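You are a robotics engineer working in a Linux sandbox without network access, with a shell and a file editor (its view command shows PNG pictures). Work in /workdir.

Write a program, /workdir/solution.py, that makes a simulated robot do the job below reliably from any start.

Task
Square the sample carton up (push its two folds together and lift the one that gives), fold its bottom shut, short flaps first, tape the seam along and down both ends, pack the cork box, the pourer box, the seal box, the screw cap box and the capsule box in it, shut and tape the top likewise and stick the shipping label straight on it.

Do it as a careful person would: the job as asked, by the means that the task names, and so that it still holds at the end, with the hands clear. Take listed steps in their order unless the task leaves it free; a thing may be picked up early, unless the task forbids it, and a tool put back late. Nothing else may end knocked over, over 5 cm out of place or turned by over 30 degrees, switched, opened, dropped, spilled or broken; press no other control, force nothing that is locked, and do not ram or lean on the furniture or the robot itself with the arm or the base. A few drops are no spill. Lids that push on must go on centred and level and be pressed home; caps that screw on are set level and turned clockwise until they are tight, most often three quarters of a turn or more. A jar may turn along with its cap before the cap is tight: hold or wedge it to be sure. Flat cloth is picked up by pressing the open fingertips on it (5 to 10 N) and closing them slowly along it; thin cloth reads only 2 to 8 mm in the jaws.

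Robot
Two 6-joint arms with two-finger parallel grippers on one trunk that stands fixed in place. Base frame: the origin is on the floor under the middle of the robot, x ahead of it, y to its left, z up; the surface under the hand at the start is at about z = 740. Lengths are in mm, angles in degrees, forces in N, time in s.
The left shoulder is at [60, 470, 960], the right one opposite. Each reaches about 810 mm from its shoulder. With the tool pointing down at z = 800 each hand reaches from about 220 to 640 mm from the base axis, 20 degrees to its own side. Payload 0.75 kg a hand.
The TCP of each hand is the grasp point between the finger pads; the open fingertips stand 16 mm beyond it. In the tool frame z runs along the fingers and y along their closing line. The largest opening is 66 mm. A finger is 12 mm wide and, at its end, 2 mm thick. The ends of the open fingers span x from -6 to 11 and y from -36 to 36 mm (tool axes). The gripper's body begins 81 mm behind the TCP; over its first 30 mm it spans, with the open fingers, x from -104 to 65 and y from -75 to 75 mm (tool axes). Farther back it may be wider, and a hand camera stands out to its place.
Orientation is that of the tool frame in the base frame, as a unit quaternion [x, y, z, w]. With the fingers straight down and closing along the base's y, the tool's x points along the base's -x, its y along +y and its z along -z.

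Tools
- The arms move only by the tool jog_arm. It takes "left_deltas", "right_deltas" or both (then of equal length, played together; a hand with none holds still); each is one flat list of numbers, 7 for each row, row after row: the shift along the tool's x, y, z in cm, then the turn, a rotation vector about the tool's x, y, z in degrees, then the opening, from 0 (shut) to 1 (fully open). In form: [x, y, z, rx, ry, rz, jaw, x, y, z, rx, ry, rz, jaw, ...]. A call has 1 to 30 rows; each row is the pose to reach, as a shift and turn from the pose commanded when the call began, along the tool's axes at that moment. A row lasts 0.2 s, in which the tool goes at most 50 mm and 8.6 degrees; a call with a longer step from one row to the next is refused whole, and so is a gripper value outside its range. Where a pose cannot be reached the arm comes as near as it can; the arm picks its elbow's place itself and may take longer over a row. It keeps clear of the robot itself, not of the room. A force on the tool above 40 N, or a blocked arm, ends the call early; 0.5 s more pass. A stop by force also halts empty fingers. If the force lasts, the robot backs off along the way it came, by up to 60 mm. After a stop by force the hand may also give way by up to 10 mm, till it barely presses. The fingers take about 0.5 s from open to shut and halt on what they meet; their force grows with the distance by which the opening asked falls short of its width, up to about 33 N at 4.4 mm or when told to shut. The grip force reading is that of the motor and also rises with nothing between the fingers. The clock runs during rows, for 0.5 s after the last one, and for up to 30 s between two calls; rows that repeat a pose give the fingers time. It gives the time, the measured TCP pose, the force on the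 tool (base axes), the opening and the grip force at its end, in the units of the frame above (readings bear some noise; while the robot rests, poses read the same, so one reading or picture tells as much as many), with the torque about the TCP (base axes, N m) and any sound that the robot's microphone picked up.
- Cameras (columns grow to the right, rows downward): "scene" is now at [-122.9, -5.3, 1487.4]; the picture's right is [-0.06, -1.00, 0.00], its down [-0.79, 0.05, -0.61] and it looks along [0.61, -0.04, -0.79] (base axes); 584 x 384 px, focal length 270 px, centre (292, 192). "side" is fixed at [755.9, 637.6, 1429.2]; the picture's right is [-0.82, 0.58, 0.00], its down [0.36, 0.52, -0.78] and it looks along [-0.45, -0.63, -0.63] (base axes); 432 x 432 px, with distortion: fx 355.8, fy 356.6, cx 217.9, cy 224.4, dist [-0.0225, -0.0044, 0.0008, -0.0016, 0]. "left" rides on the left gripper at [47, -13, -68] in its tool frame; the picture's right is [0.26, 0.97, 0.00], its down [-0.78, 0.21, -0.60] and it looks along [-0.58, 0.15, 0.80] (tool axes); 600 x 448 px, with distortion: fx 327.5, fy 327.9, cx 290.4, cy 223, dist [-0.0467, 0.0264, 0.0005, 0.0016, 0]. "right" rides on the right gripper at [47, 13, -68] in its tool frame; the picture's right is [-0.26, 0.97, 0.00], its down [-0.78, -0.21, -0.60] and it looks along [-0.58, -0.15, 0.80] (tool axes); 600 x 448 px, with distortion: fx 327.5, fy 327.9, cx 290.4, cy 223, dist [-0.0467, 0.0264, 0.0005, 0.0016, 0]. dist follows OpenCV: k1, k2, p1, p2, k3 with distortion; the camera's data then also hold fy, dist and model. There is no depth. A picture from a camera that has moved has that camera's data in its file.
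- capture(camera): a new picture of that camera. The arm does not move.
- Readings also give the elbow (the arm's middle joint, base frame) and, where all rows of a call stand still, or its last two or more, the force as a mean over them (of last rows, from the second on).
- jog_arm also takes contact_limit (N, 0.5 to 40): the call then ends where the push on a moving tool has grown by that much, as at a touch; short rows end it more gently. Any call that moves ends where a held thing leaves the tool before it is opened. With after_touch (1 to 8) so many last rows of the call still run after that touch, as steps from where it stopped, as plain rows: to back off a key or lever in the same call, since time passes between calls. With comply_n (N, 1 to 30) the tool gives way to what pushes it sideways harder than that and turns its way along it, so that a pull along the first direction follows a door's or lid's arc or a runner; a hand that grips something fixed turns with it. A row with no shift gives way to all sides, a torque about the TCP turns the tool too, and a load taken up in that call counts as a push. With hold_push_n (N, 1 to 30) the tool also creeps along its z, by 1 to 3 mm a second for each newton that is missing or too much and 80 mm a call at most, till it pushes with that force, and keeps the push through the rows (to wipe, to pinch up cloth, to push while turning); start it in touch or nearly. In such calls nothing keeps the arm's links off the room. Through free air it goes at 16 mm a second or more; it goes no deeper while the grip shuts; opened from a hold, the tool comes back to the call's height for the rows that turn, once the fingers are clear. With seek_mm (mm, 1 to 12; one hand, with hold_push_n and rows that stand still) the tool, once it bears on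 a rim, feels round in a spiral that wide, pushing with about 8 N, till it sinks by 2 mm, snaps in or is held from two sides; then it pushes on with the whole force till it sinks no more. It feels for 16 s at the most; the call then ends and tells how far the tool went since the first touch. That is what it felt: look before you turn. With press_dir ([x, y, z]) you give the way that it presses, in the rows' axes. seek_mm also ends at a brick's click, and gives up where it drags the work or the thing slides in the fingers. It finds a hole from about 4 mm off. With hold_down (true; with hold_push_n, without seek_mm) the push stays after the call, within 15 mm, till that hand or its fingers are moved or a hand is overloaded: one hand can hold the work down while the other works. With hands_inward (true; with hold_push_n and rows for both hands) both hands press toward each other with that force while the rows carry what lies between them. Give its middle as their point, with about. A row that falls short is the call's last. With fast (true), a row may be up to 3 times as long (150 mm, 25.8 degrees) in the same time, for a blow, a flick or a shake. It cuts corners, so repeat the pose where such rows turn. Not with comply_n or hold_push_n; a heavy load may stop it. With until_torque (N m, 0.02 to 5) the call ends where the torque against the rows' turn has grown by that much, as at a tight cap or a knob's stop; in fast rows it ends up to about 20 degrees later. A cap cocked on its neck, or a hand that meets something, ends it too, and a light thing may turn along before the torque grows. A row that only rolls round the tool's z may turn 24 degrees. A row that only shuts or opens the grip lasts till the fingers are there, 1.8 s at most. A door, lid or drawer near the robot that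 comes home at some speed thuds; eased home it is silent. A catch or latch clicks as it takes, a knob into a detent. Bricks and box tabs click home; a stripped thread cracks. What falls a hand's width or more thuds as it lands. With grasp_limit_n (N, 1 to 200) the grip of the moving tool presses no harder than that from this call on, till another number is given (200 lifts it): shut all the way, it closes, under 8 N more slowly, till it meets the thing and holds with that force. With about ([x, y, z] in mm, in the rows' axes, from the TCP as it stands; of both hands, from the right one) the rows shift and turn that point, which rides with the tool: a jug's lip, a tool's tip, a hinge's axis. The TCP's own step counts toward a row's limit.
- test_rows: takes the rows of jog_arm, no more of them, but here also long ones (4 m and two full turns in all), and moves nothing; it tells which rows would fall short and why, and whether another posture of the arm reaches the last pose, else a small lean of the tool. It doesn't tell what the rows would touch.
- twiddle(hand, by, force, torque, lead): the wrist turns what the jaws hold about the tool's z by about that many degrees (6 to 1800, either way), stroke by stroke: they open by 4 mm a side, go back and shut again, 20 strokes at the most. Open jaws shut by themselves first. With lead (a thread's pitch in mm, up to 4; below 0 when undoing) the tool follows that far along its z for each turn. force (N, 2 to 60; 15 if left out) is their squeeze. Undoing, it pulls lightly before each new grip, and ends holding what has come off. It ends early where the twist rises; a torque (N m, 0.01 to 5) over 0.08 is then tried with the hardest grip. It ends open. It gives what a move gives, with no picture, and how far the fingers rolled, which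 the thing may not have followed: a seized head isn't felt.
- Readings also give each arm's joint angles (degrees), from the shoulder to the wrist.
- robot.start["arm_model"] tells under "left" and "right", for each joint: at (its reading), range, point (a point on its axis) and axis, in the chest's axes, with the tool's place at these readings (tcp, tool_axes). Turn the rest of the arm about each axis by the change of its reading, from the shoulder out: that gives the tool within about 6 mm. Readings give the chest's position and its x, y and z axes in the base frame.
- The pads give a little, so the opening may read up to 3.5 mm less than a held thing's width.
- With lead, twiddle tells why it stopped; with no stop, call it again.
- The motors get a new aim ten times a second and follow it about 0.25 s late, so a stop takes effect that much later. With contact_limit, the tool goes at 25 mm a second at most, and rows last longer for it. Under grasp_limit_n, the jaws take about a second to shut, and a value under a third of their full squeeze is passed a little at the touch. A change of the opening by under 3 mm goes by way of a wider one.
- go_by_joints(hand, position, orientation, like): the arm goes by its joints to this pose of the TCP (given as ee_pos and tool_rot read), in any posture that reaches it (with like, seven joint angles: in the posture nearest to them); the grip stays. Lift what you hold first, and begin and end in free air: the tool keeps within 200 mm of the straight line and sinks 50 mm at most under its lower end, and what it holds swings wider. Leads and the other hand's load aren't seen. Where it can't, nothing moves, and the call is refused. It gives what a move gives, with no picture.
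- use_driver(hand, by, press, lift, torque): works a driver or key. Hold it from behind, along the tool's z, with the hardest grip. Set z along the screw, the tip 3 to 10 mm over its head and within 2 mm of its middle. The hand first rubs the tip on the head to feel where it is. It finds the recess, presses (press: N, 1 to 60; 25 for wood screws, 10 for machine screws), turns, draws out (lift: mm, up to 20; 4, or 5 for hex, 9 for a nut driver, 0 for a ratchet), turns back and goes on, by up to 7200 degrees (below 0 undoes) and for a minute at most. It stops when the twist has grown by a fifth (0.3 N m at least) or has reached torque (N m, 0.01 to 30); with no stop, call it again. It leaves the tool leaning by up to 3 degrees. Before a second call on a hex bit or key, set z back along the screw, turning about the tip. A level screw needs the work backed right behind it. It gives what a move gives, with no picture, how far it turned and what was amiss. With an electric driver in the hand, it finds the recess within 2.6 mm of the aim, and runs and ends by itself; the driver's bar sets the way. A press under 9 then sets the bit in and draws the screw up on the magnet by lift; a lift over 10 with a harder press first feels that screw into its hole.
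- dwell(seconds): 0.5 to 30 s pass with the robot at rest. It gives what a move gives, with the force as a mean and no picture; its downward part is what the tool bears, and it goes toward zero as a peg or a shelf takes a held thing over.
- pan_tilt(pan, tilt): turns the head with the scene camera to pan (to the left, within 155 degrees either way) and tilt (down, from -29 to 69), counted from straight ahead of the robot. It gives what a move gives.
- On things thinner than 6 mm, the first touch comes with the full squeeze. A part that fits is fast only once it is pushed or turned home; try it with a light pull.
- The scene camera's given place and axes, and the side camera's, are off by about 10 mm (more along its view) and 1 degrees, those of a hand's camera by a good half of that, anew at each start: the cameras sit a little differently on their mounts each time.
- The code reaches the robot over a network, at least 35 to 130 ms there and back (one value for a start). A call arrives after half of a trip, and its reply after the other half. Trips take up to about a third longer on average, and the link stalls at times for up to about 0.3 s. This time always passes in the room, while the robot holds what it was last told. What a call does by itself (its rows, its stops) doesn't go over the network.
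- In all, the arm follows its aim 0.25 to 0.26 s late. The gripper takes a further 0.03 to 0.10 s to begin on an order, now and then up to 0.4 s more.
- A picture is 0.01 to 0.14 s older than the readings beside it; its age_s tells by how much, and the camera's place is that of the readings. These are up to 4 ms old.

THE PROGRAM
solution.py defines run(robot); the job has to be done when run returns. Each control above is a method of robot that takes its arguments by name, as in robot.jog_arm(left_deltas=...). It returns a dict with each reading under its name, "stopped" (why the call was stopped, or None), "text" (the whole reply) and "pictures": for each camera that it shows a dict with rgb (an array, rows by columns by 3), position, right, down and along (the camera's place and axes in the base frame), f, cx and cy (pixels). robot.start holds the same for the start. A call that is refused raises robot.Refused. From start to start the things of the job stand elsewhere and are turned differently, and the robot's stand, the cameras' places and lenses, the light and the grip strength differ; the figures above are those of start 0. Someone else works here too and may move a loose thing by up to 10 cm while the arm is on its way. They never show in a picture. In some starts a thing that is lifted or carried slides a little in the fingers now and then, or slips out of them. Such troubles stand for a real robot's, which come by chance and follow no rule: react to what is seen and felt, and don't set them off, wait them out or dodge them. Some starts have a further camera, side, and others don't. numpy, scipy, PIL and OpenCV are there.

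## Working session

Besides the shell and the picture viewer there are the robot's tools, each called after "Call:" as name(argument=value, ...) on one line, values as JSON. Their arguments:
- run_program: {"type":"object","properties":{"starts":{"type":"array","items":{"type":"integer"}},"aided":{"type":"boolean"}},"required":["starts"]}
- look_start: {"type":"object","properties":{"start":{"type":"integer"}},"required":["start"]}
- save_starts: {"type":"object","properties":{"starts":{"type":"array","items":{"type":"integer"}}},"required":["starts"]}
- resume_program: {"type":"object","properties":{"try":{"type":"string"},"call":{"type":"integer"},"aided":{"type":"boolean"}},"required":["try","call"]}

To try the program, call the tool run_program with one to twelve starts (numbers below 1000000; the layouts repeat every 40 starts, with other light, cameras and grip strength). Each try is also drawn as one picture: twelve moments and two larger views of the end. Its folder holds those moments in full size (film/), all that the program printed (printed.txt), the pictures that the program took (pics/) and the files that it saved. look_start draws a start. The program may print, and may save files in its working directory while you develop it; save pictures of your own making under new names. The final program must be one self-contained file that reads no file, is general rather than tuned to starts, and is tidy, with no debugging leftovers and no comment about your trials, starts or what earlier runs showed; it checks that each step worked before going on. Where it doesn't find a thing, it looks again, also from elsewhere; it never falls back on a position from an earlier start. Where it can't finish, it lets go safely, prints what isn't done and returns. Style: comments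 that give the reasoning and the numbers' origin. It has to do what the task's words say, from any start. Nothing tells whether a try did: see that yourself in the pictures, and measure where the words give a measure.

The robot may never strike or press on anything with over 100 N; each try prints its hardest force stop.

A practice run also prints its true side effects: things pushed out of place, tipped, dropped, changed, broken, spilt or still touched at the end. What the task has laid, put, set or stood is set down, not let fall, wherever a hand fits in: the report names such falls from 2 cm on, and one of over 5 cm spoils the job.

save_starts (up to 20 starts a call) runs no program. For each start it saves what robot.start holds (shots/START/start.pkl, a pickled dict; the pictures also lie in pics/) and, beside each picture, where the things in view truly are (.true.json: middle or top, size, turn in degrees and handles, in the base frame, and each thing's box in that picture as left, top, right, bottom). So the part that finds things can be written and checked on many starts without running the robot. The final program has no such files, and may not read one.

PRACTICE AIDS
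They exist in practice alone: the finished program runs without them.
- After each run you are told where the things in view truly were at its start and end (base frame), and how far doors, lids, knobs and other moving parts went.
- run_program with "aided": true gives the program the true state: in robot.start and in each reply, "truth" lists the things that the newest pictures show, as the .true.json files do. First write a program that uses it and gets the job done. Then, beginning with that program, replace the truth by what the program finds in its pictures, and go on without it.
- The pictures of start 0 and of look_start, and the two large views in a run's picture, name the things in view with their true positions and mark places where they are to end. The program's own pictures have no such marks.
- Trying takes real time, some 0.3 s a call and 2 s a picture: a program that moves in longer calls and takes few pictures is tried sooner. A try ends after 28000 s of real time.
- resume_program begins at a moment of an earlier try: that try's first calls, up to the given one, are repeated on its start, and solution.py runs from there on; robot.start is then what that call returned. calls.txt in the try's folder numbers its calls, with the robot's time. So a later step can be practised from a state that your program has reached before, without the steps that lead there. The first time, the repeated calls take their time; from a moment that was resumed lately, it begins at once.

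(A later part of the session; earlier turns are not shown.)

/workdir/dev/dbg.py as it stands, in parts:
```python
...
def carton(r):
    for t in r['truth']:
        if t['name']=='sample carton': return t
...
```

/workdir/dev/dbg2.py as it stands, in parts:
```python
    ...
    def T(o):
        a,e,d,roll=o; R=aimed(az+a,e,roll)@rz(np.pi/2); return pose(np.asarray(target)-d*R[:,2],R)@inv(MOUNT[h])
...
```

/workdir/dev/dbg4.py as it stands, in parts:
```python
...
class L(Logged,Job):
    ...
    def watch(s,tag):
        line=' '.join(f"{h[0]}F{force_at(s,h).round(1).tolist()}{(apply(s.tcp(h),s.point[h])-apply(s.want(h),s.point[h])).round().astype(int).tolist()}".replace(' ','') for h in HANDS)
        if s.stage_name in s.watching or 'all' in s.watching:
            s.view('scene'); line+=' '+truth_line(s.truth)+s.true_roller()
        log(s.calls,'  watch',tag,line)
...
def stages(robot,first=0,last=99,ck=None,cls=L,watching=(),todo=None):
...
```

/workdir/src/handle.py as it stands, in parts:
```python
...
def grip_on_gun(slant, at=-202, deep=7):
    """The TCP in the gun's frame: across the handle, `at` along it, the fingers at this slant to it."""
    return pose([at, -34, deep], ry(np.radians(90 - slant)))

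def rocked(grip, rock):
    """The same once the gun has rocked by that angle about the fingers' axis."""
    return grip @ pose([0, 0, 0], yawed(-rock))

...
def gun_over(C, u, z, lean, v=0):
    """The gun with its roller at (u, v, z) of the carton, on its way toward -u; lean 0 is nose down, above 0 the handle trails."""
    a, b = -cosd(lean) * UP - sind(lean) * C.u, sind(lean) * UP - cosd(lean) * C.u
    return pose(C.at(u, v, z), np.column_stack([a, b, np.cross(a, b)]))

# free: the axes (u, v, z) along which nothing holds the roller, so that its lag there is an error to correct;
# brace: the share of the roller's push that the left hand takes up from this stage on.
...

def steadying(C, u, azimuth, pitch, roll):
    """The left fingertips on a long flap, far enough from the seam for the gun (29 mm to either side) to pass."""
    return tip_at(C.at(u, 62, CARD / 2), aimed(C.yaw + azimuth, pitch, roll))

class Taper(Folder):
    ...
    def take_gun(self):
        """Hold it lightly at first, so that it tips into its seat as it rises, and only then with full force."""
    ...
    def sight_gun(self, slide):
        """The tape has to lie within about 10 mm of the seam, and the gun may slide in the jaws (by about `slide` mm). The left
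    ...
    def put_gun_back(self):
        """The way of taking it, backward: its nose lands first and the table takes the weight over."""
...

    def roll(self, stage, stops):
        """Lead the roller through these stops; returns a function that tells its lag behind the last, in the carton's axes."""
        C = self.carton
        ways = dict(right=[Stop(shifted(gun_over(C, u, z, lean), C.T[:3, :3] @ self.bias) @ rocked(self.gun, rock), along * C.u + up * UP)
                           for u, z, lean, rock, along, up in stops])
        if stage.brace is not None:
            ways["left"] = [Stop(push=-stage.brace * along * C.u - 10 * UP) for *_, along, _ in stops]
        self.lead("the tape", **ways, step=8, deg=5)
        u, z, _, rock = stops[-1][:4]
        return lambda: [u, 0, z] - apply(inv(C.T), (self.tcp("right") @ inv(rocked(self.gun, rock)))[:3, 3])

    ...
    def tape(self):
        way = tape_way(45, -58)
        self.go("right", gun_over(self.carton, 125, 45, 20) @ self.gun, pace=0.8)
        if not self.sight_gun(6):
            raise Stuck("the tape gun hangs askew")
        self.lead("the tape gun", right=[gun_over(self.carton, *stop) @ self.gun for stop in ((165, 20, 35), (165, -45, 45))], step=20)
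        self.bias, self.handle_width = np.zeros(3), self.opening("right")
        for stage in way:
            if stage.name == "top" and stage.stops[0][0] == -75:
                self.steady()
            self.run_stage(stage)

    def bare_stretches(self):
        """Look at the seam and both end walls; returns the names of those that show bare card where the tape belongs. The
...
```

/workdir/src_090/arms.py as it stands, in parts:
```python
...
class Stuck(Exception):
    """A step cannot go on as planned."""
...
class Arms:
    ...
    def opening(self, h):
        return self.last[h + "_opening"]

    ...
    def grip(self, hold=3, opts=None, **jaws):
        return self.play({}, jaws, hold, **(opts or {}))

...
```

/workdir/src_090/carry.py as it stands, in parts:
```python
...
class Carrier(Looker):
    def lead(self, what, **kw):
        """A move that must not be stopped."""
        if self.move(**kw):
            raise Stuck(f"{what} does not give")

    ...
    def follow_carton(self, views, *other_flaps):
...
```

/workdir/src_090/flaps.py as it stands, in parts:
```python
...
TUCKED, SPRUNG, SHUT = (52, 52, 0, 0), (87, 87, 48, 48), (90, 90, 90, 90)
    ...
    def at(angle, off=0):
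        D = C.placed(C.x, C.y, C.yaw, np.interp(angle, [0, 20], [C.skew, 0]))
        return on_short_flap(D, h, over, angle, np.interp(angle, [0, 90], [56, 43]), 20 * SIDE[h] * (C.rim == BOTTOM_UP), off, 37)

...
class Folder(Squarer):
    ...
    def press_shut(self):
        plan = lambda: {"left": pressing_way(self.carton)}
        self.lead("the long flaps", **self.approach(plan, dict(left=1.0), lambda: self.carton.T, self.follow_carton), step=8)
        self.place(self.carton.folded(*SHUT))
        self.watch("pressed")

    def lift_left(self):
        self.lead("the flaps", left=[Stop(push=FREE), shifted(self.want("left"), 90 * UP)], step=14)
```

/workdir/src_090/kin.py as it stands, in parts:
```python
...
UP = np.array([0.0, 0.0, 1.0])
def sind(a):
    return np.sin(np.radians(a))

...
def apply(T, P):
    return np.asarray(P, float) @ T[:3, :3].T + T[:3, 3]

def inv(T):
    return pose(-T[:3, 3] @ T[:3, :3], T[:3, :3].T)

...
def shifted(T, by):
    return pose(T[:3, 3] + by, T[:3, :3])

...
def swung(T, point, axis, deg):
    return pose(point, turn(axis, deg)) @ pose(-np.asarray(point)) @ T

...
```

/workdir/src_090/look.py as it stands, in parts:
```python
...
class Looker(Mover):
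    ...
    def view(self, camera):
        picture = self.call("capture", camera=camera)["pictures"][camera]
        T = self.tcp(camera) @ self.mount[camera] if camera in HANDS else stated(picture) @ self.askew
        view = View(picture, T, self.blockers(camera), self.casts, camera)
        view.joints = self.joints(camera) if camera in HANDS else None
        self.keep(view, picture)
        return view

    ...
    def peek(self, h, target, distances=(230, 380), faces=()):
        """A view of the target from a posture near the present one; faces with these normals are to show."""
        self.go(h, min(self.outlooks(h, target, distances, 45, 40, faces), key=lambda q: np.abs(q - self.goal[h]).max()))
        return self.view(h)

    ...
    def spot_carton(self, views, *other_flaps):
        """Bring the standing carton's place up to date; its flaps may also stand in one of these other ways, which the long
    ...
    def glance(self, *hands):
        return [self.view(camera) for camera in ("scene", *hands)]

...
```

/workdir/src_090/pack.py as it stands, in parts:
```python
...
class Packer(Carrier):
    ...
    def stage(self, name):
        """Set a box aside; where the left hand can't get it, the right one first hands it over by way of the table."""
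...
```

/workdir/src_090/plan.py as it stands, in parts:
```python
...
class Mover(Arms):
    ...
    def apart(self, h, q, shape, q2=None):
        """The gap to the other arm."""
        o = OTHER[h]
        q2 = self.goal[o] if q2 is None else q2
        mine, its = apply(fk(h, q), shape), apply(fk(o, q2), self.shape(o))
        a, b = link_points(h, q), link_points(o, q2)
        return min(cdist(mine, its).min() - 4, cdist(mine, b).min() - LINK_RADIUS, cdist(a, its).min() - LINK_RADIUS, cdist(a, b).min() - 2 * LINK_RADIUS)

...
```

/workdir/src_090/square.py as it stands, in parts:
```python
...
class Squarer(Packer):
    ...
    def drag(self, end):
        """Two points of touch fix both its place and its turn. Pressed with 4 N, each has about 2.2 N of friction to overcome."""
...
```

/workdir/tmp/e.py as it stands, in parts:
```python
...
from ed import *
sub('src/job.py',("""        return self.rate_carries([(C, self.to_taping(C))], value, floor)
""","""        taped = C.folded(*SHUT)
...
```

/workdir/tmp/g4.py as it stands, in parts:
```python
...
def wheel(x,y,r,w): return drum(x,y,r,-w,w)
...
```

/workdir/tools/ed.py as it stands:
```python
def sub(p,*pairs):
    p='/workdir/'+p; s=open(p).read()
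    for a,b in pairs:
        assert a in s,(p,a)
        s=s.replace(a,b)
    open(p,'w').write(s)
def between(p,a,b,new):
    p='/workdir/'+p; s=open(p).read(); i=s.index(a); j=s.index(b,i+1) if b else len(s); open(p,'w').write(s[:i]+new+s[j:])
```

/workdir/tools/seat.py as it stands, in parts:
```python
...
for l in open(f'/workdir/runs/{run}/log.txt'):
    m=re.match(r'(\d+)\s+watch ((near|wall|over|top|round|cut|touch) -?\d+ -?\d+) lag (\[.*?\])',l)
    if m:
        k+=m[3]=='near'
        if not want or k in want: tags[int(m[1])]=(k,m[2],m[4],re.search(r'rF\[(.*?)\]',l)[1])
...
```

```bash
cd /workdir && export OMP_NUM_THREADS=1 OPENBLAS_NUM_THREADS=1
python - <<'E'
import sys; sys.path.insert(0,'tools')
from ed import *
between('src/handle.py','# free: the axes','def steadying','''# pressed: the axis (u, v, z) along which the carton holds the roller; brace: the share of the roller's push that the left
# hand takes up from this stage on.
Stage = namedtuple("Stage", "name pressed stops brace", defaults=(None,))
IN_AIR, ON_WALL, ON_TOP = np.zeros(3), np.array([1, 0, 0]), np.array([0, 0, 1])
# The tape takes from about 4.5 N on. On an end wall that push rocks the gun by some 8 degrees.
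PUSH, ROCK = 6.5, 8.0

def tape_way(first=45, second=-58):
    """One strip: up the far end wall, along the seam, down the near wall, where tipping the gun back and pulling cuts it.
    Each stop is (u, z, lean, share of the rock, push along u, push upward); first and second are the leans on the end walls.

    The pads are narrow, so the push rocks the gun about the fingers' axis and pries them apart. On the walls the wrist rolls
    against that; on top the gun leans so that the push passes through the grip. On a face the roller's middle is 14 mm from
    the card's. It catches on the carton's edges, so it goes round them through the air."""
    up, top, down = (first, -1, -PUSH, 0), (0, -1.2, -PUSH), (second, 1, PUSH, 0)
    return [Stage("near", IN_AIR, [(152, -60, first, 0, 0, 0)]),
            Stage("touch", ON_WALL, [(137, -60, first, 0, 0, 0), (136, -60, *up)], 0.5),
            *(Stage("wall", ON_WALL, [(136, z, *up)]) for z in (-38, -12)),
            Stage("over", IN_AIR, [(136, 2, first, -1, -5, 0), (134, 18, first - 8, -0.7, -1, 0), (116, 27, 20, -0.3, 0, 0), (92, 27, -2, 0, 0, 0)], 0.5),
            Stage("top", ON_TOP, [(97, 14, -8, 0, 0, 0), (94, 14, -12, *top), (70, 14, -12, *top)], 0),
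            *(Stage("top", ON_TOP, [(u, 14, lean, *top)]) for u, lean in ((25, -12), (-25, -12), (-75, -16), (-114, -20))),
            Stage("round", IN_AIR, [(-118, 14, -20, 0, -1, 0), (-127, 22, -35, 0, 0, 0), (-144, 10, -50, 0, 0, 0), (-148, -16, second, 0, 0, 0)]),
            Stage("touch", ON_WALL, [(-137, -18, second, 0, 0, 0), (-136, -18, *down)]),
            *(Stage("wall", ON_WALL, [(-136, z, *down)]) for z in (-45, -72)),
            Stage("cut", IN_AIR, [(-139, -72, second, 0, 0, 0), (-148, -70, -38, 0, 0, 0), (-200, -60, -33, 0, 0, 0), (-230, -30, -28, 0, 0, 0)])]

''')
between('src/handle.py','    def roll(self','    def steady','''    def pried(self):
        return self.opening("right") - self.handle_width

    def roll(self, stage, stops):
        """Lead the roller through these stops; returns its lag behind the last, in the carton's axes. On a wall the jaws tell
        how far the gun has rocked: 4 degrees within the pads' give, and 2.9 more for each mm that they are pried apart."""
        C, hold = self.carton, lambda share: rocked(self.gun, share * self.rock)
        ways = dict(right=[Stop(shifted(gun_over(C, u, z, lean), C.T[:3, :3] @ self.bias) @ hold(share), along * C.u + up * UP)
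                           for u, z, lean, share, along, up in stops])
        if stage.brace is not None:
            ways["left"] = [Stop(push=-stage.brace * along * C.u - 10 * UP) for *_, along, _ in stops]
        self.lead("the tape", **ways, step=8, deg=5)
        u, z, _, share = stops[-1][:4]
        self.rock = np.clip(4 + 2.9 * self.pried(), 5, 17) if share else ROCK
        if stage.name in ("over", "top") and u > -30:
            self.sight_gun(0.3)
        return [u, 0, z] - apply(inv(C.T), (self.tcp("right") @ inv(hold(share)))[:3, 3])

    def run_stage(self, stage):
        """The loaded arm strays by a centimetre or more, so most of each stage's error goes into the next one's aim (`bias`).
        Toward the card it is the other way round: the push is as planned when the aim lies where the roller really is."""
        stops, u = stage.stops, stage.stops[-1][0]
        for _ in range(4):
            lag = self.roll(stage, stops)
            self.watch(f"{stage.name} {u} {stops[-1][1]} lag {lag.round()} bias {self.bias.round()}")
            stray, slack = lag * (1 - stage.pressed), (lag + self.bias) * stage.pressed
            if stage.name == "over" and (self.pried() > 1.4 or lag[0] < -9):
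                # It is still held at the carton's edge and has to go higher.
                self.bias = self.bias + [-5, 0, 10]
            elif np.linalg.norm(stray) > 28:
                break
            else:
                self.bias = self.bias + 0.8 * stray - np.clip(slack, -8, 8)
                if stage.name != "touch" or np.linalg.norm(slack) < 3.5 or len(stops) == 1 and self.pried() > 3.5:
                    return
            stops = stops[-1:]
        if stage.name != "touch":
            raise Stuck("the tape gun's roller is caught")

''')
sub('src/handle.py',
('self.bias, self.handle_width = np.zeros(3), self.opening("right")\n','self.bias, self.rock, self.handle_width = np.zeros(3), ROCK, self.opening("right")\n'),
('        way = tape_way(45, -58)\n',''),('for stage in way:','for stage in tape_way():'))
sub('src/job.py',('tape_way(45, -58)','tape_way()'))
E
cat > solution.py <<'E'
import sys; sys.path.insert(0,'/workdir/dev')
from dbg4 import *
class X(L):
    def persist(s,step,tries=3): return L.persist(s,step,min(tries,2))
def run(robot): stages(robot,4,4,'090_start55_s3',cls=X,watching=('all',))
E
python -c "
import sys; sys.path[:0]=['src','dev']
import job"
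```

```text
(no output)
```

Call:
resume_program(try="090_start55", call=253, aided=true)

```text
start 55: the program ran to its end; ended at 727 s after 166 calls; force stops 0; side effects: sample carton back bottom is still touched; picture: runs/092_start55/film.png
truly, at the start (base frame, mm): sample carton middle [395.0, -215.0, 742.0], turned -90.0 degrees; cork box middle [273.0, 47.0, 759.0], turned 51.0 degrees; sample carton inside top [350.0, -215.0, 828.0], turned -90.0 degrees; pourer box middle [455.0, -35.0, 760.0], turned -47.0 degrees; seal box middle [552.0, 141.0, 757.0], turned 94.0 degrees; screw cap box middle [360.0, 204.0, 758.0], turned -101.0 degrees; capsule box middle [430.0, 110.0, 760.0], turned 4.0 degrees; shipping label middle [555.0, 10.0, 815.0], turned -90.0 degrees; sample carton left wall middle [395.0, -180.0, 749.0], turned to 2.0 degrees (shut 90.0, open 0.0); sample carton back wall middle [395.0, -385.0, 752.0], turned to 178.0 degrees (shut 90.0, open 0.0); sample carton front bottom flap middle [301.0, -215.0, 742.0], turned to 0.0 degrees (shut 90.0, open 0.0); sample carton left bottom flap middle [305.0, -180.0, 749.0], turned to 0.0 degrees (shut 90.0, open 0.0); sample carton front top flap middle [489.0, -215.0, 742.0], turned to 0.0 degrees (shut 90.0, open 0.0); sample carton left top flap middle [485.0, -180.0, 749.0], turned to 0.0 degrees (shut 90.0, open 0.0); sample carton back bottom flap middle [301.0, -385.0, 752.0], turned to 0.0 degrees (shut 90.0, open 0.0); sample carton back top flap middle [489.0, -385.0, 752.0], turned to 0.0 degrees (shut 90.0, open 0.0)
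truly, at the end (base frame, mm): sample carton middle [299.0, -269.0, 876.0], turned -48.0 degrees; cork box middle [504.0, 299.0, 759.0], turned 90.0 degrees; sample carton inside top [363.0, -211.0, 921.0], turned -48.0 degrees; pourer box middle [273.0, 292.0, 760.0], turned -151.0 degrees; seal box middle [552.0, 141.0, 757.0], turned 94.0 degrees; screw cap box middle [360.0, 204.0, 758.0], turned -101.0 degrees; capsule box middle [409.0, 317.0, 760.0], turned 0.0 degrees; shipping label middle [555.0, 10.0, 815.0], turned -90.0 degrees; sample carton left bottom flap middle [311.0, -153.0, 923.0], turned to 90.0 degrees (shut 90.0, open 0.0); sample carton back bottom flap middle [397.0, -183.0, 927.0], turned to 90.2 degrees (shut 90.0, open 0.0); sample carton back wall middle [429.0, -154.0, 876.0], turned to 90.4 degrees (shut 90.0, open 0.0); red tape gun middle [434.0, -651.0, 769.0], turned 10.0 degrees; sample carton left wall middle [283.0, -121.0, 876.0], turned to 89.6 degrees (shut 90.0, open 0.0); sample carton front bottom flap middle [331.0, -240.0, 927.0], turned to 90.1 degrees (shut 90.0, open 0.0); sample carton right bottom flap middle [417.0, -270.0, 923.0], turned to 89.9 degrees (shut 90.0, open 0.0); sample carton left top flap middle [283.0, -121.0, 786.0], turned to 0.0 degrees (shut 90.0, open 0.0)
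truly, parts that move: sample carton left wall turns from 90 (shut) to 0 (open) degrees: 2 at the start, 2 to 89.8 on the way, 89.6 at the end; sample carton back wall turns from 90 (shut) to 0 (open) degrees: 178 at the start, 90.2 to 178 on the way, 90.4 at the end; sample carton front bottom flap turns from 90 (shut) to 0 (open) degrees: 0 at the start, 0 to 90.3 on the way, 90.1 at the end; sample carton left bottom flap turns from 90 (shut) to 0 (open) degrees: 0 at the start, 0 to 90 on the way, 90 at the end; sample carton front top flap turns from 90 (shut) to 0 (open) degrees: 0 at the start, 0 to 2.4 on the way, 1.8 at the end; sample carton left top flap turns from 90 (shut) to 0 (open) degrees: 0 at the start, 0 to 0 on the way, 0 at the end; sample carton back bottom flap turns from 90 (shut) to 0 (open) degrees: 0 at the start, 0 to 90.3 on the way, 90.2 at the end; sample carton back top flap turns from 90 (shut) to 0 (open) degrees: 0 at the start, -1 to 1.2 on the way, -1 at the end
Trying again, as the tape does not take on the left end.
FAILED seal Stuck("the tape gun's roller is caught")
```

```bash
cd /workdir && export OMP_NUM_THREADS=1 OPENBLAS_NUM_THREADS=1 && grep "tape \(left\|right\) end\|tape seam" runs/092_start55/log.txt | cut -c1-130; python tools/seat.py 092_start55
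```

```text
336 v35 tape seam [21, 21, 20, 20, 21, 21, 21, 21, 21, 21, 21, 21, 21, 20, 20, 21, 21, 21, 20, 21, 22, 22, 23] None
336 v35 tape left end [0, 0, 1, 0, 0, 0, 0, 0, 0] None
336 v35 tape right end [13, 11, 14, 12, 13, 12, 9, 0, 1] None
0 near 152 -60 [1 4 4] | op 21.8 seat [35, -208, 13, 1, 0] roller [148, -5, -59] axis u,z [0, -1] F [0.7, 0.5, 1.2]
0 touch 136 -60 [0 4 1] | op 23.6 seat [37, -209, 13, -7, 2] roller [134, -11, -58] axis u,z [-1, -2] F [-5.7, 1.7, 0.1]
0 wall 136 -38 [ 1 0 -3] | op 23.8 seat [38, -209, 13, -10, 1] roller [134, -13, -33] axis u,z [-3, -2] F [-6.4, 2.1, -0.8]
0 wall 136 -12 [ 1 -1 -2] | op 23.8 seat [38, -209, 12, -10, 1] roller [134, -11, -8] axis u,z [-3, -2] F [-6.9, 2.2, -1.1]
0 over 92 27 [1 1 0] | op 21.8 seat [36, -212, 12, 0, 0] roller [85, -1, 27] axis u,z [0, -1] F [0.0, -0.1, 0.3]
0 top 70 14 [-2 -1 -2] | op 21.8 seat [36, -213, 13, 0, 0] roller [66, 1, 16] axis u,z [0, 0] F [-1.0, 2.5, -8.6]
0 top 25 14 [-1 -1 -1] | op 21.8 seat [36, -213, 13, 0, 0] roller [21, -1, 16] axis u,z [0, 0] F [-1.1, 2.6, -8.2]
0 top -25 14 [-3 -3 -1] | op 22.0 seat [37, -213, 13, -2, 0] roller [-21, 0, 16] axis u,z [-2, -2] F [-1.8, 0.0, -6.2]
0 top -75 14 [ 1 -2 2] | op 22.4 seat [39, -212, 12, -4, 1] roller [-70, -5, 16] axis u,z [-2, -4] F [-1.8, -0.5, -5.0]
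0 top -114 14 [ 0 -1 5] | op 22.6 seat [41, -212, 12, -5, 1] roller [-104, -12, 16] axis u,z [-2, -6] F [-1.9, -0.7, -4.6]
0 round -148 -16 [ 5 -1 2] | op 21.8 seat [41, -213, 11, 0, -1] roller [-161, -12, -18] axis u,z [4, -3] F [0.8, 0.1, -1.3]
0 touch -136 -18 [-4 5 5] | op 23.6 seat [42, -214, 12, 9, -2] roller [-141, -22, -25] axis u,z [5, -4] F [4.8, 1.5, 0.2]
0 touch -136 -18 [-6 -1 -1] | op 24.0 seat [43, -214, 12, 12, -2] roller [-143, -20, -21] axis u,z [7, -2] F [6.1, 1.4, -0.8]
0 wall -136 -45 [-7 2 1] | op 24.4 seat [44, -215, 12, 14, -1] roller [-144, -26, -51] axis u,z [9, -3] F [6.4, 2.0, -0.7]
0 wall -136 -72 [-6 2 1] | op 24.8 seat [45, -215, 12, 15, -1] roller [-143, -27, -77] axis u,z [9, -3] F [6.7, 2.3, -0.7]
0 cut -230 -30 [-5 -5 -3] | op 23.2 seat [42, -214, 12, 10, 0] roller [-256, -7, -33] axis u,z [9, -3] F [0.3, 0.6, -0.8]
1 near 152 -60 [ 3 -2 -3] | op 21.8 seat [40, -204, 13, 0, -1] roller [149, 4, -54] axis u,z [0, 2] F [0.5, -0.3, -0.3]
1 touch 136 -60 [3 2 0] | op 23.6 seat [41, -205, 13, -9, 1] roller [135, -6, -61] axis u,z [-1, 0] F [-5.3, 0.6, -0.9]
1 touch 136 -60 [ 3 2 -1] | op 23.6 seat [41, -205, 13, -9, 1] roller [134, -5, -61] axis u,z [-1, 0] F [-6.9, 1.4, -1.3]
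1 wall 136 -38 [3 2 3] | op 24.0 seat [42, -206, 13, -11, 1] roller [135, -8, -43] axis u,z [-3, 1] F [-7.0, 1.8, -1.4]
1 wall 136 -12 [ 2 -0 -2] | op 24.0 seat [42, -206, 13, -10, 0] roller [134, -7, -10] axis u,z [-2, 0] F [-7.3, 1.9, -1.6]
1 over 92 27 [ 3 -10 0] | op 21.8 seat [38, -209, 14, -1, 0] roller [92, 12, 23] axis u,z [-1, 3] F [0.0, -0.3, -0.6]
1 top 70 14 [-3 8 -3] | op 22.0 seat [38, -208, 14, -3, 0] roller [79, -7, 16] axis u,z [-3, 0] F [-1.0, 2.4, -9.9]
1 top 25 14 [-0 9 -2] | op 22.4 seat [41, -208, 14, -5, 0] roller [39, -11, 17] axis u,z [-3, -5] F [-1.7, -0.2, -5.6]
1 top -25 14 [ 2 9 -2] | op 22.4 seat [40, -207, 12, 8, 8] roller [-19, 20, 15] axis u,z [10, 1] F [-1.4, -0.7, -5.3]
1 top -75 14 [13 -8 10] | op 21.8 seat [65, -208, 9, 2, 0] roller [-98, -50, 20] axis u,z [6, -21] F [0.1, 0.1, -2.6]
1 top -114 14 [-1 -4 15] | op 21.8 seat [68, -208, 9, 1, 0] roller [-123, -65, 20] axis u,z [8, -23] F [-0.3, -0.1, -3.7]
1 round -148 -16 [ -8 -10 8] | op 21.8 seat [61, -208, 8, 10, 13] roller [-154, -28, -25] axis u,z [24, 5] F [0.9, -0.7, -1.6]
1 touch -136 -18 [-14 4 1] | op 23.8 seat [70, -209, 8, 10, -1] roller [-146, -79, -8] axis u,z [23, -13] F [3.7, 1.0, -1.3]
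1 touch -136 -18 [-18 -3 -1] | op 24.6 seat [72, -209, 8, 12, -1] roller [-146, -80, -8] axis u,z [24, -13] F [5.0, 0.5, -2.1]
1 touch -136 -18 [-19 -3 3] | op 25.6 seat [74, -210, 8, 16, 0] roller [-147, -85, -12] axis u,z [26, -13] F [5.8, 0.0, -1.9]
1 wall -136 -45 [-24 -0 -1] | op 26.4 seat [78, -209, 8, 18, 1] roller [-150, -98, -30] axis u,z [29, -14] F [5.1, -0.3, -1.6]
1 wall -136 -72 [-37 5 -5] | op 26.8 seat [82, -209, 8, 19, 2] roller [-144, -113, -47] axis u,z [32, -16] F [3.9, 0.6, -1.9]
1 cut -230 -30 [-29 -0 5] | op 22.4 seat [49, -209, 8, 19, 13] roller [-216, 6, -39] axis u,z [22, 4] F [0.7, 1.0, -2.7]
```

```bash
cd /workdir && export OMP_NUM_THREADS=1 OPENBLAS_NUM_THREADS=1
python - <<'E'
import sys; sys.path.insert(0,'tools')
from ed import *
between('src/handle.py','# pressed: the axis','def steadying','''# face: the outward normal (u, v, z) of the face that the roller is on or near; stops: (u, z, lean, share of the full push).
Stage = namedtuple("Stage", "name face stops")
FAR_END, TOP, NEAR_END = np.array([1, 0, 0]), np.array([0, 0, 1]), np.array([-1, 0, 0])
# The tape takes from about 4.5 N on. On an end wall that push rocks the gun by some 8 degrees.
PUSH, ROCK = 6.5, 8.0

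def tape_push(face):
    """Onto the face; a little to the side, which keeps the handle on the bracket; on top also against the tape's drag."""
    return -PUSH * face + [-1.2 * face[2], -1.2, -0.5 * face[2]]

def tape_way():
    """One strip: up the far end wall, along the seam, down the near wall, where tipping the gun back and pulling cuts it.

    On the walls the gun leans as far as the arm allows, and on top so that the push passes through the grip. On a face the
    roller's middle is 14 mm from the card's. It catches on the carton's edges, so it goes round them through the air."""
    return [Stage("near", FAR_END, [(150, -60, 45, 0)]),
            Stage("near", FAR_END, [(143, -60, 45, 0)]),
            Stage("touch", FAR_END, [(136, -60, 45, 0), (136, -60, 45, 1)]),
            *(Stage("roll", FAR_END, [(136, z, 45, 1)]) for z in (-38, -12)),
            Stage("over", FAR_END, [(136, 2, 45, 0.9), (134, 18, 37, 0.4), (118, 27, 18, 0), (98, 27, -6, 0)]),
            Stage("near", TOP, [(94, 19, -10, 0)]),
            Stage("roll", TOP, [(92, 14, -10, 0), (90, 14, -10, 1), (65, 14, -10, 1)]),
            *(Stage("roll", TOP, [(u, 14, -10, 1)]) for u in (20, -25, -72, -113)),
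            Stage("round", TOP, [(-117, 14, -14, 0), (-126, 22, -32, 0), (-144, 10, -50, 0), (-149, -14, -58, 0)]),
            Stage("near", NEAR_END, [(-142, -18, -58, 0)]),
            Stage("touch", NEAR_END, [(-136, -18, -58, 0), (-136, -18, -58, 1)]),
            *(Stage("roll", NEAR_END, [(-136, z, -58, 1)]) for z in (-45, -72)),
            Stage("cut", NEAR_END, [(-139, -72, -58, 0), (-148, -70, -38, 0), (-200, -60, -33, 0), (-230, -30, -28, 0)])]

''')
between('src/handle.py','    def roll(self','    def steady','''    def roll(self, face, stops):
        """Lead the roller through these stops; returns its lag behind the last, in the carton's axes. The pads are narrow, so
        on a wall the push rocks the gun about the fingers' axis, and the wrist rolls against that. The jaws tell by how much:
        4 degrees within the pads' give, and 2.9 more for each mm that they are pried apart."""
        C, R, (u, z, _, share) = self.carton, self.carton.T[:3, :3], stops[-1]
        hold = lambda share: rocked(self.gun, -face[0] * share * self.rock)
        aim = lambda u, z, lean, share: shifted(swung(gun_over(C, u, z, lean), C.at(u, 0, z), R @ face, share * self.steer), R @ self.bias)
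        self.lead("the tape", step=8, deg=5, right=[Stop(aim(*stop) @ hold(stop[3]), stop[3] * R @ tape_push(face)) for stop in stops],
                  left=[Stop(push=0.5 * PUSH * max(face[0], 0) * stop[3] * C.u - 10 * UP) for stop in stops])
        self.rock = np.clip(4 + 2.9 * self.pried(), 5, 17) if share * face[0] else ROCK
        if u > -30 and z > 0:
            self.sight_gun(0.3)
        return [u, 0, z] - apply(inv(C.T), (self.tcp("right") @ inv(hold(share)))[:3, 3])

    def run_stage(self, stage):
        """The loaded arm strays by a centimetre or more, so most of each stage's error goes into the next one's aim (`bias`).
        But the card holds a pressed roller, also sideways, and forcing it would tip the gun out of its seat. Along those axes
        the aim follows the roller, which keeps the push as planned, and the roller is steered back to the seam like a wheel."""
        stops, held = stage.stops, (np.abs(stage.face) + [0, 1, 0]) * stage.stops[-1][3]
        for _ in range(4):
            lag = self.roll(stage.face, stops)
            self.watch(f"{stage.name} {stops[-1][0]} {stops[-1][1]} lag {lag.round()} bias {self.bias.round()} steer {self.steer:.0f}")
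            slack, stops = (lag + self.bias) * held, stops[-1:]
            if stage.name == "over" and (self.pried() > 1.4 or lag[0] < -9):
                # It is still held at the carton's edge and has to go higher.
                self.bias = self.bias + [-5, 0, 10]
                continue
            if np.linalg.norm(lag) > 30 and stage.name != "cut":
                break
            self.bias = self.bias + 0.8 * lag * (1 - held) - np.clip(slack, -8, 8)
            if stage.name != "touch" or abs(slack @ stage.face) < 3.5 or self.pried() > 3.5:
                # Over the next 45 mm, this angle takes off about half of the error.
                self.steer = -np.clip(0.7 * lag[1], -6, 6) * held[1]
                self.bias[1] -= 30 * sind(self.steer)
                return
        if stage.name != "touch":
            raise Stuck("the tape gun's roller is caught")

''')
sub('src/handle.py',
('self.bias, self.rock, self.handle_width = np.zeros(3), ROCK, self.opening("right")\n','self.bias, self.steer, self.rock, self.handle_width = np.zeros(3), 0, ROCK, self.opening("right")\n'),
('if stage.name == "top" and stage.stops[0][0] == -75:','if stage.stops[0][0] == -72:'))
sub('tools/seat.py',('(near|wall|over|top|round|cut|touch)','(near|wall|over|top|round|cut|touch|roll)'),("k+=m[3]=='near'","k+=m[2].startswith('near 15')"))
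E
grep -n "def swung" -A4 src/kin.py; grep -n "def lead" -A12 src/*.py | head -30
python -c "
import sys; sys.path[:0]=['src','dev']
import job"
```

```text
68:def swung(T, point, axis, deg):
69-    return pose(point, turn(axis, deg)) @ pose(-np.asarray(point)) @ T
70-
71-# ---- The arms' kinematics ----
72-
src/carry.py:53:    def lead(self, what, **kw):
src/carry.py-54-        """A move that must not be stopped."""
src/carry.py-55-        if self.move(**kw):
src/carry.py-56-            raise Stuck(f"{what} does not give")
src/carry.py-57-
src/carry.py-58-    def let_go(self, *hands):
src/carry.py-59-        """Stop pressing, open the jaws a little and back away from whatever the hands touch."""
src/carry.py-60-        for h in hands or HANDS:
src/carry.py-61-            self.push[h], self.point[h] = FREE, FINGERTIP
src/carry.py-62-            self.held[h], self.load[h] = np.zeros((0, 3)), None
src/carry.py-63-            self.resync(h)
src/carry.py-64-            T = self.want(h)
src/carry.py-65-            ways = ([shifted(backed(T, f * back), f * up * UP) for f in (0.5, 1)] for back, up in ((70, 25), (45, 50), (0, 70), (40, 0), (0, 30), (0, 0)))
```

Call:
resume_program(try="090_start55", call=253, aided=true)

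```text
start 55: the program ran to its end; ended at 750 s after 188 calls; force stops 0; side effects: none; picture: runs/093_start55/film.png
truly, at the start (base frame, mm): sample carton middle [395.0, -215.0, 742.0], turned -90.0 degrees; cork box middle [273.0, 47.0, 759.0], turned 51.0 degrees; sample carton inside top [350.0, -215.0, 828.0], turned -90.0 degrees; pourer box middle [455.0, -35.0, 760.0], turned -47.0 degrees; seal box middle [552.0, 141.0, 757.0], turned 94.0 degrees; screw cap box middle [360.0, 204.0, 758.0], turned -101.0 degrees; capsule box middle [430.0, 110.0, 760.0], turned 4.0 degrees; shipping label middle [555.0, 10.0, 815.0], turned -90.0 degrees; sample carton left wall middle [395.0, -180.0, 749.0], turned to 2.0 degrees (shut 90.0, open 0.0); sample carton back wall middle [395.0, -385.0, 752.0], turned to 178.0 degrees (shut 90.0, open 0.0); sample carton front bottom flap middle [301.0, -215.0, 742.0], turned to 0.0 degrees (shut 90.0, open 0.0); sample carton left bottom flap middle [305.0, -180.0, 749.0], turned to 0.0 degrees (shut 90.0, open 0.0); sample carton front top flap middle [489.0, -215.0, 742.0], turned to 0.0 degrees (shut 90.0, open 0.0); sample carton left top flap middle [485.0, -180.0, 749.0], turned to 0.0 degrees (shut 90.0, open 0.0); sample carton back bottom flap middle [301.0, -385.0, 752.0], turned to 0.0 degrees (shut 90.0, open 0.0); sample carton back top flap middle [489.0, -385.0, 752.0], turned to 0.0 degrees (shut 90.0, open 0.0)
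truly, at the end (base frame, mm): sample carton middle [300.0, -268.0, 876.0], turned -48.0 degrees; cork box middle [504.0, 299.0, 759.0], turned 90.0 degrees; sample carton inside top [364.0, -210.0, 921.0], turned -48.0 degrees; pourer box middle [273.0, 292.0, 760.0], turned -151.0 degrees; seal box middle [552.0, 141.0, 757.0], turned 94.0 degrees; screw cap box middle [360.0, 204.0, 758.0], turned -101.0 degrees; capsule box middle [409.0, 317.0, 760.0], turned 0.0 degrees; shipping label middle [555.0, 10.0, 815.0], turned -90.0 degrees; sample carton right bottom flap middle [418.0, -269.0, 923.0], turned to 90.0 degrees (shut 90.0, open 0.0); sample carton right wall middle [446.0, -301.0, 876.0], turned to 89.3 degrees (shut 90.0, open 0.0); sample carton front bottom flap middle [332.0, -239.0, 927.0], turned to 90.1 degrees (shut 90.0, open 0.0); sample carton back bottom flap middle [398.0, -182.0, 927.0], turned to 90.3 degrees (shut 90.0, open 0.0); sample carton left bottom flap middle [312.0, -152.0, 923.0], turned to 90.0 degrees (shut 90.0, open 0.0); sample carton right top flap middle [446.0, -301.0, 787.0], turned to -0.0 degrees (shut 90.0, open 0.0); sample carton left wall middle [284.0, -120.0, 876.0], turned to 89.3 degrees (shut 90.0, open 0.0); sample carton back wall middle [430.0, -153.0, 876.0], turned to 90.7 degrees (shut 90.0, open 0.0)
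truly, parts that move: sample carton left wall turns from 90 (shut) to 0 (open) degrees: 2 at the start, 2 to 89.8 on the way, 89.3 at the end; sample carton back wall turns from 90 (shut) to 0 (open) degrees: 178 at the start, 90.2 to 178 on the way, 90.7 at the end; sample carton front bottom flap turns from 90 (shut) to 0 (open) degrees: 0 at the start, 0 to 90.3 on the way, 90.1 at the end; sample carton left bottom flap turns from 90 (shut) to 0 (open) degrees: 0 at the start, 0 to 90 on the way, 90 at the end; sample carton front top flap turns from 90 (shut) to 0 (open) degrees: 0 at the start, 0 to 2.7 on the way, 2.6 at the end; sample carton left top flap turns from 90 (shut) to 0 (open) degrees: 0 at the start, 0 to 0 on the way, 0 at the end; sample carton back bottom flap turns from 90 (shut) to 0 (open) degrees: 0 at the start, 0 to 90.3 on the way, 90.3 at the end; sample carton back top flap turns from 90 (shut) to 0 (open) degrees: 0 at the start, -1.1 to 1.2 on the way, -1.1 at the end
Trying again, as the tape does not take on the right end.
FAILED seal Stuck('the tape does not take on the right end')
```

```bash
cd /workdir && export OMP_NUM_THREADS=1 OPENBLAS_NUM_THREADS=1 && grep "tape \(left\|right\) end\|tape seam" runs/093_start55/log.txt | cut -c1-130; python tools/seat.py 093_start55; grep "gun in hand" runs/093_start55/log.txt | sed 's/.*hand//' | tr '\n' ' '
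```

```text
343 v38 tape seam [20, 20, 20, 21, 20, 21, 21, 20, 21, 22, 21, 22, 22, 22, 22, 20, 21, 20, 21, 20, 21, 17, 1] None
343 v38 tape left end [21, 21, 21, 17, 10, 5, 0, 0, 0] None
343 v38 tape right end [0, 0, 0, 0, 0, 1, 0, 1, 0] None
439 v80 tape seam [20, 20, 20, 20, 20, 20, 19, 21, 21, 21, 21, 21, 21, 21, 21, 21, 21, 21, 21, 21, 21, 20, 6] None
439 v80 tape left end [21, 21, 21, 12, 5, 1, 1, 1, 0] None
439 v80 tape right end [0, 0, 0, 0, 1, 13, 13, 11, 0] None
0 near 150 -60 [1 5 5] | op 21.8 seat [34, -207, 12, 1, 0] roller [147, -6, -59] axis u,z [-1, -1] F [0.9, 0.8, 1.2]
0 near 143 -60 [ 1 -1 -1] | op 21.8 seat [34, -208, 12, 1, 0] roller [140, -1, -54] axis u,z [0, -1] F [0.9, 0.5, 0.8]
0 touch 136 -60 [1 6 1] | op 23.6 seat [36, -209, 12, -6, 2] roller [133, -12, -57] axis u,z [-1, -3] F [-5.3, 1.3, 0.0]
0 roll 136 -38 [ 2 15 -0] | op 23.6 seat [37, -209, 12, -8, 2] roller [133, -24, -34] axis u,z [-2, -7] F [-5.9, 2.3, -0.1]
0 roll 136 -12 [ 2 19 -1] | op 23.6 seat [36, -209, 12, -8, 2] roller [134, -27, -8] axis u,z [-1, -9] F [-6.2, 2.2, -0.3]
0 over 98 27 [ 4 17 -3] | op 21.8 seat [35, -212, 13, 0, 0] roller [91, -17, 30] axis u,z [1, -1] F [0.1, -0.2, 0.3]
0 near 94 19 [ 1 -1 -1] | op 21.8 seat [35, -213, 12, 0, 0] roller [90, 0, 20] axis u,z [0, 0] F [0.3, 0.7, -0.6]
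0 roll 65 14 [-8 7 -1] | op 21.8 seat [36, -212, 12, 0, 0] roller [69, -9, 16] axis u,z [0, -1] F [-1.4, 1.7, -9.4]
0 roll 20 14 [ 2 11 -2] | op 21.8 seat [35, -212, 12, -1, 0] roller [18, -14, 16] axis u,z [3, -1] F [-1.1, 2.1, -9.3]
0 roll -25 14 [-4 11 -1] | op 21.8 seat [35, -212, 12, 0, 0] roller [-22, -12, 16] axis u,z [5, -1] F [-2.0, -0.5, -7.3]
0 roll -72 14 [-0 11 -1] | op 22.0 seat [36, -212, 12, -1, 0] roller [-71, -10, 16] axis u,z [4, -2] F [-2.0, -0.2, -7.3]
0 roll -113 14 [ 0 10 -0] | op 22.0 seat [36, -212, 11, -2, 0] roller [-112, -9, 16] axis u,z [5, -2] F [-2.0, -0.5, -7.2]
0 round -149 -14 [ 6 6 -3] | op 21.8 seat [36, -213, 11, 2, 0] roller [-161, -3, -14] axis u,z [2, 1] F [0.5, -0.0, -0.9]
0 near -142 -18 [4 5 4] | op 21.8 seat [35, -213, 11, 3, 0] roller [-152, -1, -25] axis u,z [3, 1] F [0.7, 1.0, -0.2]
0 touch -136 -18 [-2 4 2] | op 23.8 seat [38, -214, 11, 9, -3] roller [-141, -10, -24] axis u,z [4, -2] F [5.8, 0.9, -0.1]
0 roll -136 -45 [-3 8 -6] | op 24.0 seat [38, -214, 12, 11, -2] roller [-140, -16, -44] axis u,z [4, 1] F [7.2, 1.1, -1.8]
0 roll -136 -72 [-3 11 -1] | op 24.0 seat [38, -214, 12, 12, -2] roller [-141, -20, -78] axis u,z [4, 4] F [7.6, 1.2, -1.7]
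0 cut -230 -30 [-0 10 3] | op 23.6 seat [38, -214, 11, 10, -1] roller [-258, -11, -40] axis u,z [9, -1] F [0.5, 0.4, -0.3]
1 near 150 -60 [ 0 -3 -2] | op 21.8 seat [41, -202, 11, 1, 0] roller [149, 5, -54] axis u,z [0, 1] F [-0.0, -0.6, -0.1]
1 near 143 -60 [-0 -0 -0] | op 21.8 seat [40, -202, 12, 1, 0] roller [143, 2, -57] axis u,z [0, 1] F [-0.1, -0.7, -0.1]
1 touch 136 -60 [1 6 4] | op 23.8 seat [42, -203, 12, -10, 0] roller [135, -10, -62] axis u,z [-3, 2] F [-5.8, -0.0, -0.5]
1 roll 136 -38 [ 2 13 -3] | op 23.8 seat [43, -203, 12, -8, 1] roller [133, -16, -32] axis u,z [-1, -6] F [-7.0, 2.6, -2.0]
1 roll 136 -12 [ 1 17 3] | op 24.0 seat [42, -204, 12, -9, 2] roller [134, -19, -13] axis u,z [-1, -8] F [-6.5, 1.7, -0.8]
1 over 98 27 [ 2 5 -4] | op 21.8 seat [39, -207, 13, 1, 0] roller [95, -3, 28] axis u,z [0, 3] F [-0.0, -0.9, -0.1]
1 near 94 19 [-0 5 -0] | op 21.8 seat [39, -207, 13, 1, 0] roller [92, -3, 17] axis u,z [1, 1] F [-0.3, -1.5, 0.5]
1 roll 65 14 [-8 11 -4] | op 21.8 seat [39, -207, 12, 1, 1] roller [71, -7, 16] axis u,z [1, 0] F [-1.6, 1.8, -10.7]
1 roll 20 14 [ 5 15 -4] | op 21.8 seat [39, -207, 12, 1, 1] roller [16, -10, 16] axis u,z [7, 0] F [-0.9, 2.1, -9.4]
1 roll -25 14 [-4 13 -4] | op 21.8 seat [40, -207, 12, -1, 0] roller [-18, -12, 16] axis u,z [5, -1] F [-2.1, -1.0, -7.0]
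1 roll -72 14 [-3 11 -4] | op 21.8 seat [38, -207, 12, 2, 2] roller [-69, -3, 16] axis u,z [8, 0] F [-2.3, -0.9, -7.0]
1 roll -113 14 [ 0 9 -4] | op 21.8 seat [39, -207, 12, -1, 0] roller [-110, -5, 16] axis u,z [5, -1] F [-2.2, -0.8, -7.1]
1 round -149 -14 [ 5 3 -7] | op 21.8 seat [40, -208, 11, 1, -1] roller [-155, 0, -11] axis u,z [1, 0] F [-0.4, -0.6, -0.6]
1 near -142 -18 [4 3 2] | op 21.8 seat [40, -208, 11, 1, -1] roller [-147, -1, -25] axis u,z [2, 0] F [0.1, 0.1, -0.3]
1 touch -136 -18 [2 2 4] | op 24.0 seat [43, -209, 11, 13, -1] roller [-142, -9, -28] axis u,z [6, 1] F [6.3, 0.0, -0.5]
1 roll -136 -45 [ 3 5 -3] | op 24.6 seat [44, -209, 11, 14, -1] roller [-142, -16, -49] axis u,z [6, 1] F [6.7, 0.7, -1.4]
1 roll -136 -72 [ 4 6 -0] | op 25.2 seat [45, -209, 12, 15, -1] roller [-143, -20, -78] axis u,z [6, 2] F [7.2, 0.7, -1.5]
1 cut -230 -30 [ 4 5 -2] | op 23.2 seat [42, -209, 12, 12, 0] roller [-261, -3, -38] axis u,z [10, 0] F [0.1, 0.7, -1.4]
 [  34.  -213.     7.6   -2.2] 63.0  [  35.3 -213.     8.2   -0.1] 51.5  [  35.1 -213.     8.3    0. ] 56.3  [  35.  -213.1    8.8    0.2] 56.1  [  34.5 -213.1   10.3    0.8] 53.1  [  34.5 -213.1   10.7    1.5] 52.8  [  40.8 -204.5    6.3   -4.1] 76.1  [  38.9 -204.5    8.4   -0.4] 50.0  [  38.8 -204.5    8.6   -0.2] 59.1  [  39.5 -204.5    8.6   -0. ] 56.5  [  38.9 -204.5   10.6    1.4] 46.2  [  38.6 -204.6   11.5    1.8] 50.9 
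```

```bash
cd /workdir && export OMP_NUM_THREADS=1 OPENBLAS_NUM_THREADS=1
python - <<'E'
import sys; sys.path.insert(0,'tools')
from ed import *
between('src/handle.py','def tape_push','def tape_way','')
between('src/handle.py','    def roll(self','    def steady','''    def roll(self, face, stops):
        """Lead the roller through these stops; returns its lag behind the last, in the carton's axes. The pads are narrow, so
        on a wall the push rocks the gun about the fingers' axis, and the wrist rolls against that. The jaws tell by how much:
        4 degrees within the pads' give, and 2.9 more for each mm that they are pried apart. Its slant grows by a fifth of that."""
        C, R, (u, z, _, share) = self.carton, self.carton.T[:3, :3], stops[-1]
        hold = lambda share: rocked(grip_on_gun(*self.hung + [abs(face[0]) * share * self.rock / 5, 0, 0]), -face[0] * share * self.rock)
        push = -R @ (PUSH * face + [DRAG * face[2], 0, 0])
        self.lead("the tape", step=8, deg=5, right=[Stop(shifted(gun_over(C, *stop[:3]), R @ self.bias) @ hold(stop[3]), stop[3] * push) for stop in stops],
                  left=[Stop(push=0.5 * PUSH * max(face[0], 0) * stop[3] * C.u - 10 * UP) for stop in stops])
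        self.rock = np.clip(4 + 2.9 * self.pried(), 5, 17) if share * face[0] else ROCK
        if u > -30 and z > 0:
            self.sight_gun(0.3)
        return [u, 0, z] - apply(inv(C.T), (self.tcp("right") @ inv(hold(share)))[:3, 3])

    def run_stage(self, stage):
        """The loaded arm strays by a centimetre or more, so most of each stage's error goes into the next one's aim (`bias`).
        Toward the card it is the other way round: the push is as planned when the aim lies where the roller really is.
        A pressed roller is brought only slowly toward +v, since that drags the handle off the bracket."""
        stops, pressed = stage.stops, stage.stops[-1][3]
        held = np.abs(stage.face) * pressed
        for _ in range(4):
            lag = self.roll(stage.face, stops)
            self.watch(f"{stage.name} {stops[-1][0]} {stops[-1][1]} lag {lag.round()} bias {self.bias.round()}")
            slack, stops = (lag + self.bias) * held, stops[-1:]
            if stage.name == "over" and (self.pried() > 1.4 or lag[0] < -9):
                # It is still held at the carton's edge and has to go higher.
                self.bias = self.bias + [-5, 0, 10]
                continue
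            if np.linalg.norm(lag) > 30 and stage.name != "cut":
                break
            self.bias = self.bias + np.minimum(0.8 * lag, [30, 3 if pressed else 30, 30]) * (1 - held) - np.clip(slack, -8, 8)
            if stage.name != "touch" or np.linalg.norm(slack) < 3.5 or self.pried() > 3.5:
                return
        if stage.name != "touch":
            raise Stuck("the tape gun's roller is caught")

''')
sub('src/handle.py',
('self.bias, self.steer, self.rock, self.handle_width = np.zeros(3), 0, ROCK,','self.bias, self.rock, self.handle_width = np.zeros(3), ROCK,'),
('''by some 8 degrees.
PUSH, ROCK = 6.5, 8.0''','''by some 8 degrees; on top the roller
# drags with about 1.5 N.
PUSH, ROCK, DRAG = 6.5, 8.0, 1.5'''))
E
python -c "
import sys; sys.path[:0]=['src','dev']
import job"
cat > solution.py <<'E'
import sys; sys.path.insert(0,'/workdir/dev')
from dbg4 import *
class X(L):
    def seal(s):
        for k in range(3):
            try:
                s.press_shut(); s.spot_carton([s.peek("right", s.carton.at(60, 0, -30), (260, 400)), s.view("scene")]); s.take_gun()
                try: s.tape()
                finally: s.put_gun_back()
            except Stuck as e: print(e)
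            s.lift_left(); s.follow_carton(s.glance(*HANDS), SPRUNG)
            if k==0: print(s.bare_stretches())
def run(robot): stages(robot,4,4,'090_start55_s3',cls=X,watching=('all',))
E
```

```text
(no output)
```

Call:
resume_program(try="090_start55", call=253, aided=true)

```text
start 55: the program ran to its end; ended at 847 s after 265 calls; force stops 0; side effects: none; picture: runs/094_start55/film.png
truly, at the start (base frame, mm): sample carton middle [395.0, -215.0, 742.0], turned -90.0 degrees; cork box middle [273.0, 47.0, 759.0], turned 51.0 degrees; sample carton inside top [350.0, -215.0, 828.0], turned -90.0 degrees; pourer box middle [455.0, -35.0, 760.0], turned -47.0 degrees; seal box middle [552.0, 141.0, 757.0], turned 94.0 degrees; screw cap box middle [360.0, 204.0, 758.0], turned -101.0 degrees; capsule box middle [430.0, 110.0, 760.0], turned 4.0 degrees; shipping label middle [555.0, 10.0, 815.0], turned -90.0 degrees; sample carton left wall middle [395.0, -180.0, 749.0], turned to 2.0 degrees (shut 90.0, open 0.0); sample carton back wall middle [395.0, -385.0, 752.0], turned to 178.0 degrees (shut 90.0, open 0.0); sample carton front bottom flap middle [301.0, -215.0, 742.0], turned to 0.0 degrees (shut 90.0, open 0.0); sample carton left bottom flap middle [305.0, -180.0, 749.0], turned to 0.0 degrees (shut 90.0, open 0.0); sample carton front top flap middle [489.0, -215.0, 742.0], turned to 0.0 degrees (shut 90.0, open 0.0); sample carton left top flap middle [485.0, -180.0, 749.0], turned to 0.0 degrees (shut 90.0, open 0.0); sample carton back bottom flap middle [301.0, -385.0, 752.0], turned to 0.0 degrees (shut 90.0, open 0.0); sample carton back top flap middle [489.0, -385.0, 752.0], turned to 0.0 degrees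 (shut 90.0, open 0.0)
truly, at the end (base frame, mm): sample carton middle [300.0, -270.0, 876.0], turned -48.0 degrees; cork box middle [504.0, 299.0, 759.0], turned 90.0 degrees; sample carton inside top [365.0, -212.0, 921.0], turned -48.0 degrees; pourer box middle [273.0, 292.0, 760.0], turned -151.0 degrees; seal box middle [552.0, 141.0, 757.0], turned 94.0 degrees; screw cap box middle [360.0, 204.0, 758.0], turned -101.0 degrees; capsule box middle [409.0, 317.0, 760.0], turned 0.0 degrees; shipping label middle [555.0, 10.0, 815.0], turned -90.0 degrees; red tape gun middle [434.0, -654.0, 769.0], turned 10.0 degrees; sample carton left bottom flap middle [313.0, -154.0, 923.0], turned to 90.0 degrees (shut 90.0, open 0.0); sample carton back bottom flap middle [399.0, -184.0, 927.0], turned to 90.3 degrees (shut 90.0, open 0.0); sample carton back wall middle [431.0, -155.0, 876.0], turned to 90.6 degrees (shut 90.0, open 0.0); sample carton front bottom flap middle [332.0, -241.0, 927.0], turned to 90.1 degrees (shut 90.0, open 0.0); sample carton left wall middle [285.0, -122.0, 876.0], turned to 89.4 degrees (shut 90.0, open 0.0); sample carton right bottom flap middle [418.0, -271.0, 923.0], turned to 90.0 degrees (shut 90.0, open 0.0); sample carton left top flap middle [285.0, -122.0, 787.0], turned to 0.0 degrees (shut 90.0, open 0.0)
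truly, parts that move: sample carton left wall turns from 90 (shut) to 0 (open) degrees: 2 at the start, 2 to 89.8 on the way, 89.4 at the end; sample carton back wall turns from 90 (shut) to 0 (open) degrees: 178 at the start, 90.2 to 178 on the way, 90.6 at the end; sample carton front bottom flap turns from 90 (shut) to 0 (open) degrees: 0 at the start, 0 to 90.3 on the way, 90.1 at the end; sample carton left bottom flap turns from 90 (shut) to 0 (open) degrees: 0 at the start, 0 to 90 on the way, 90 at the end; sample carton front top flap turns from 90 (shut) to 0 (open) degrees: 0 at the start, 0 to 2.3 on the way, 2.2 at the end; sample carton left top flap turns from 90 (shut) to 0 (open) degrees: 0 at the start, 0 to 0 on the way, 0 at the end; sample carton back bottom flap turns from 90 (shut) to 0 (open) degrees: 0 at the start, 0 to 90.3 on the way, 90.3 at the end; sample carton back top flap turns from 90 (shut) to 0 (open) degrees: 0 at the start, 0 to 1.2 on the way, 1.2 at the end
[]
```

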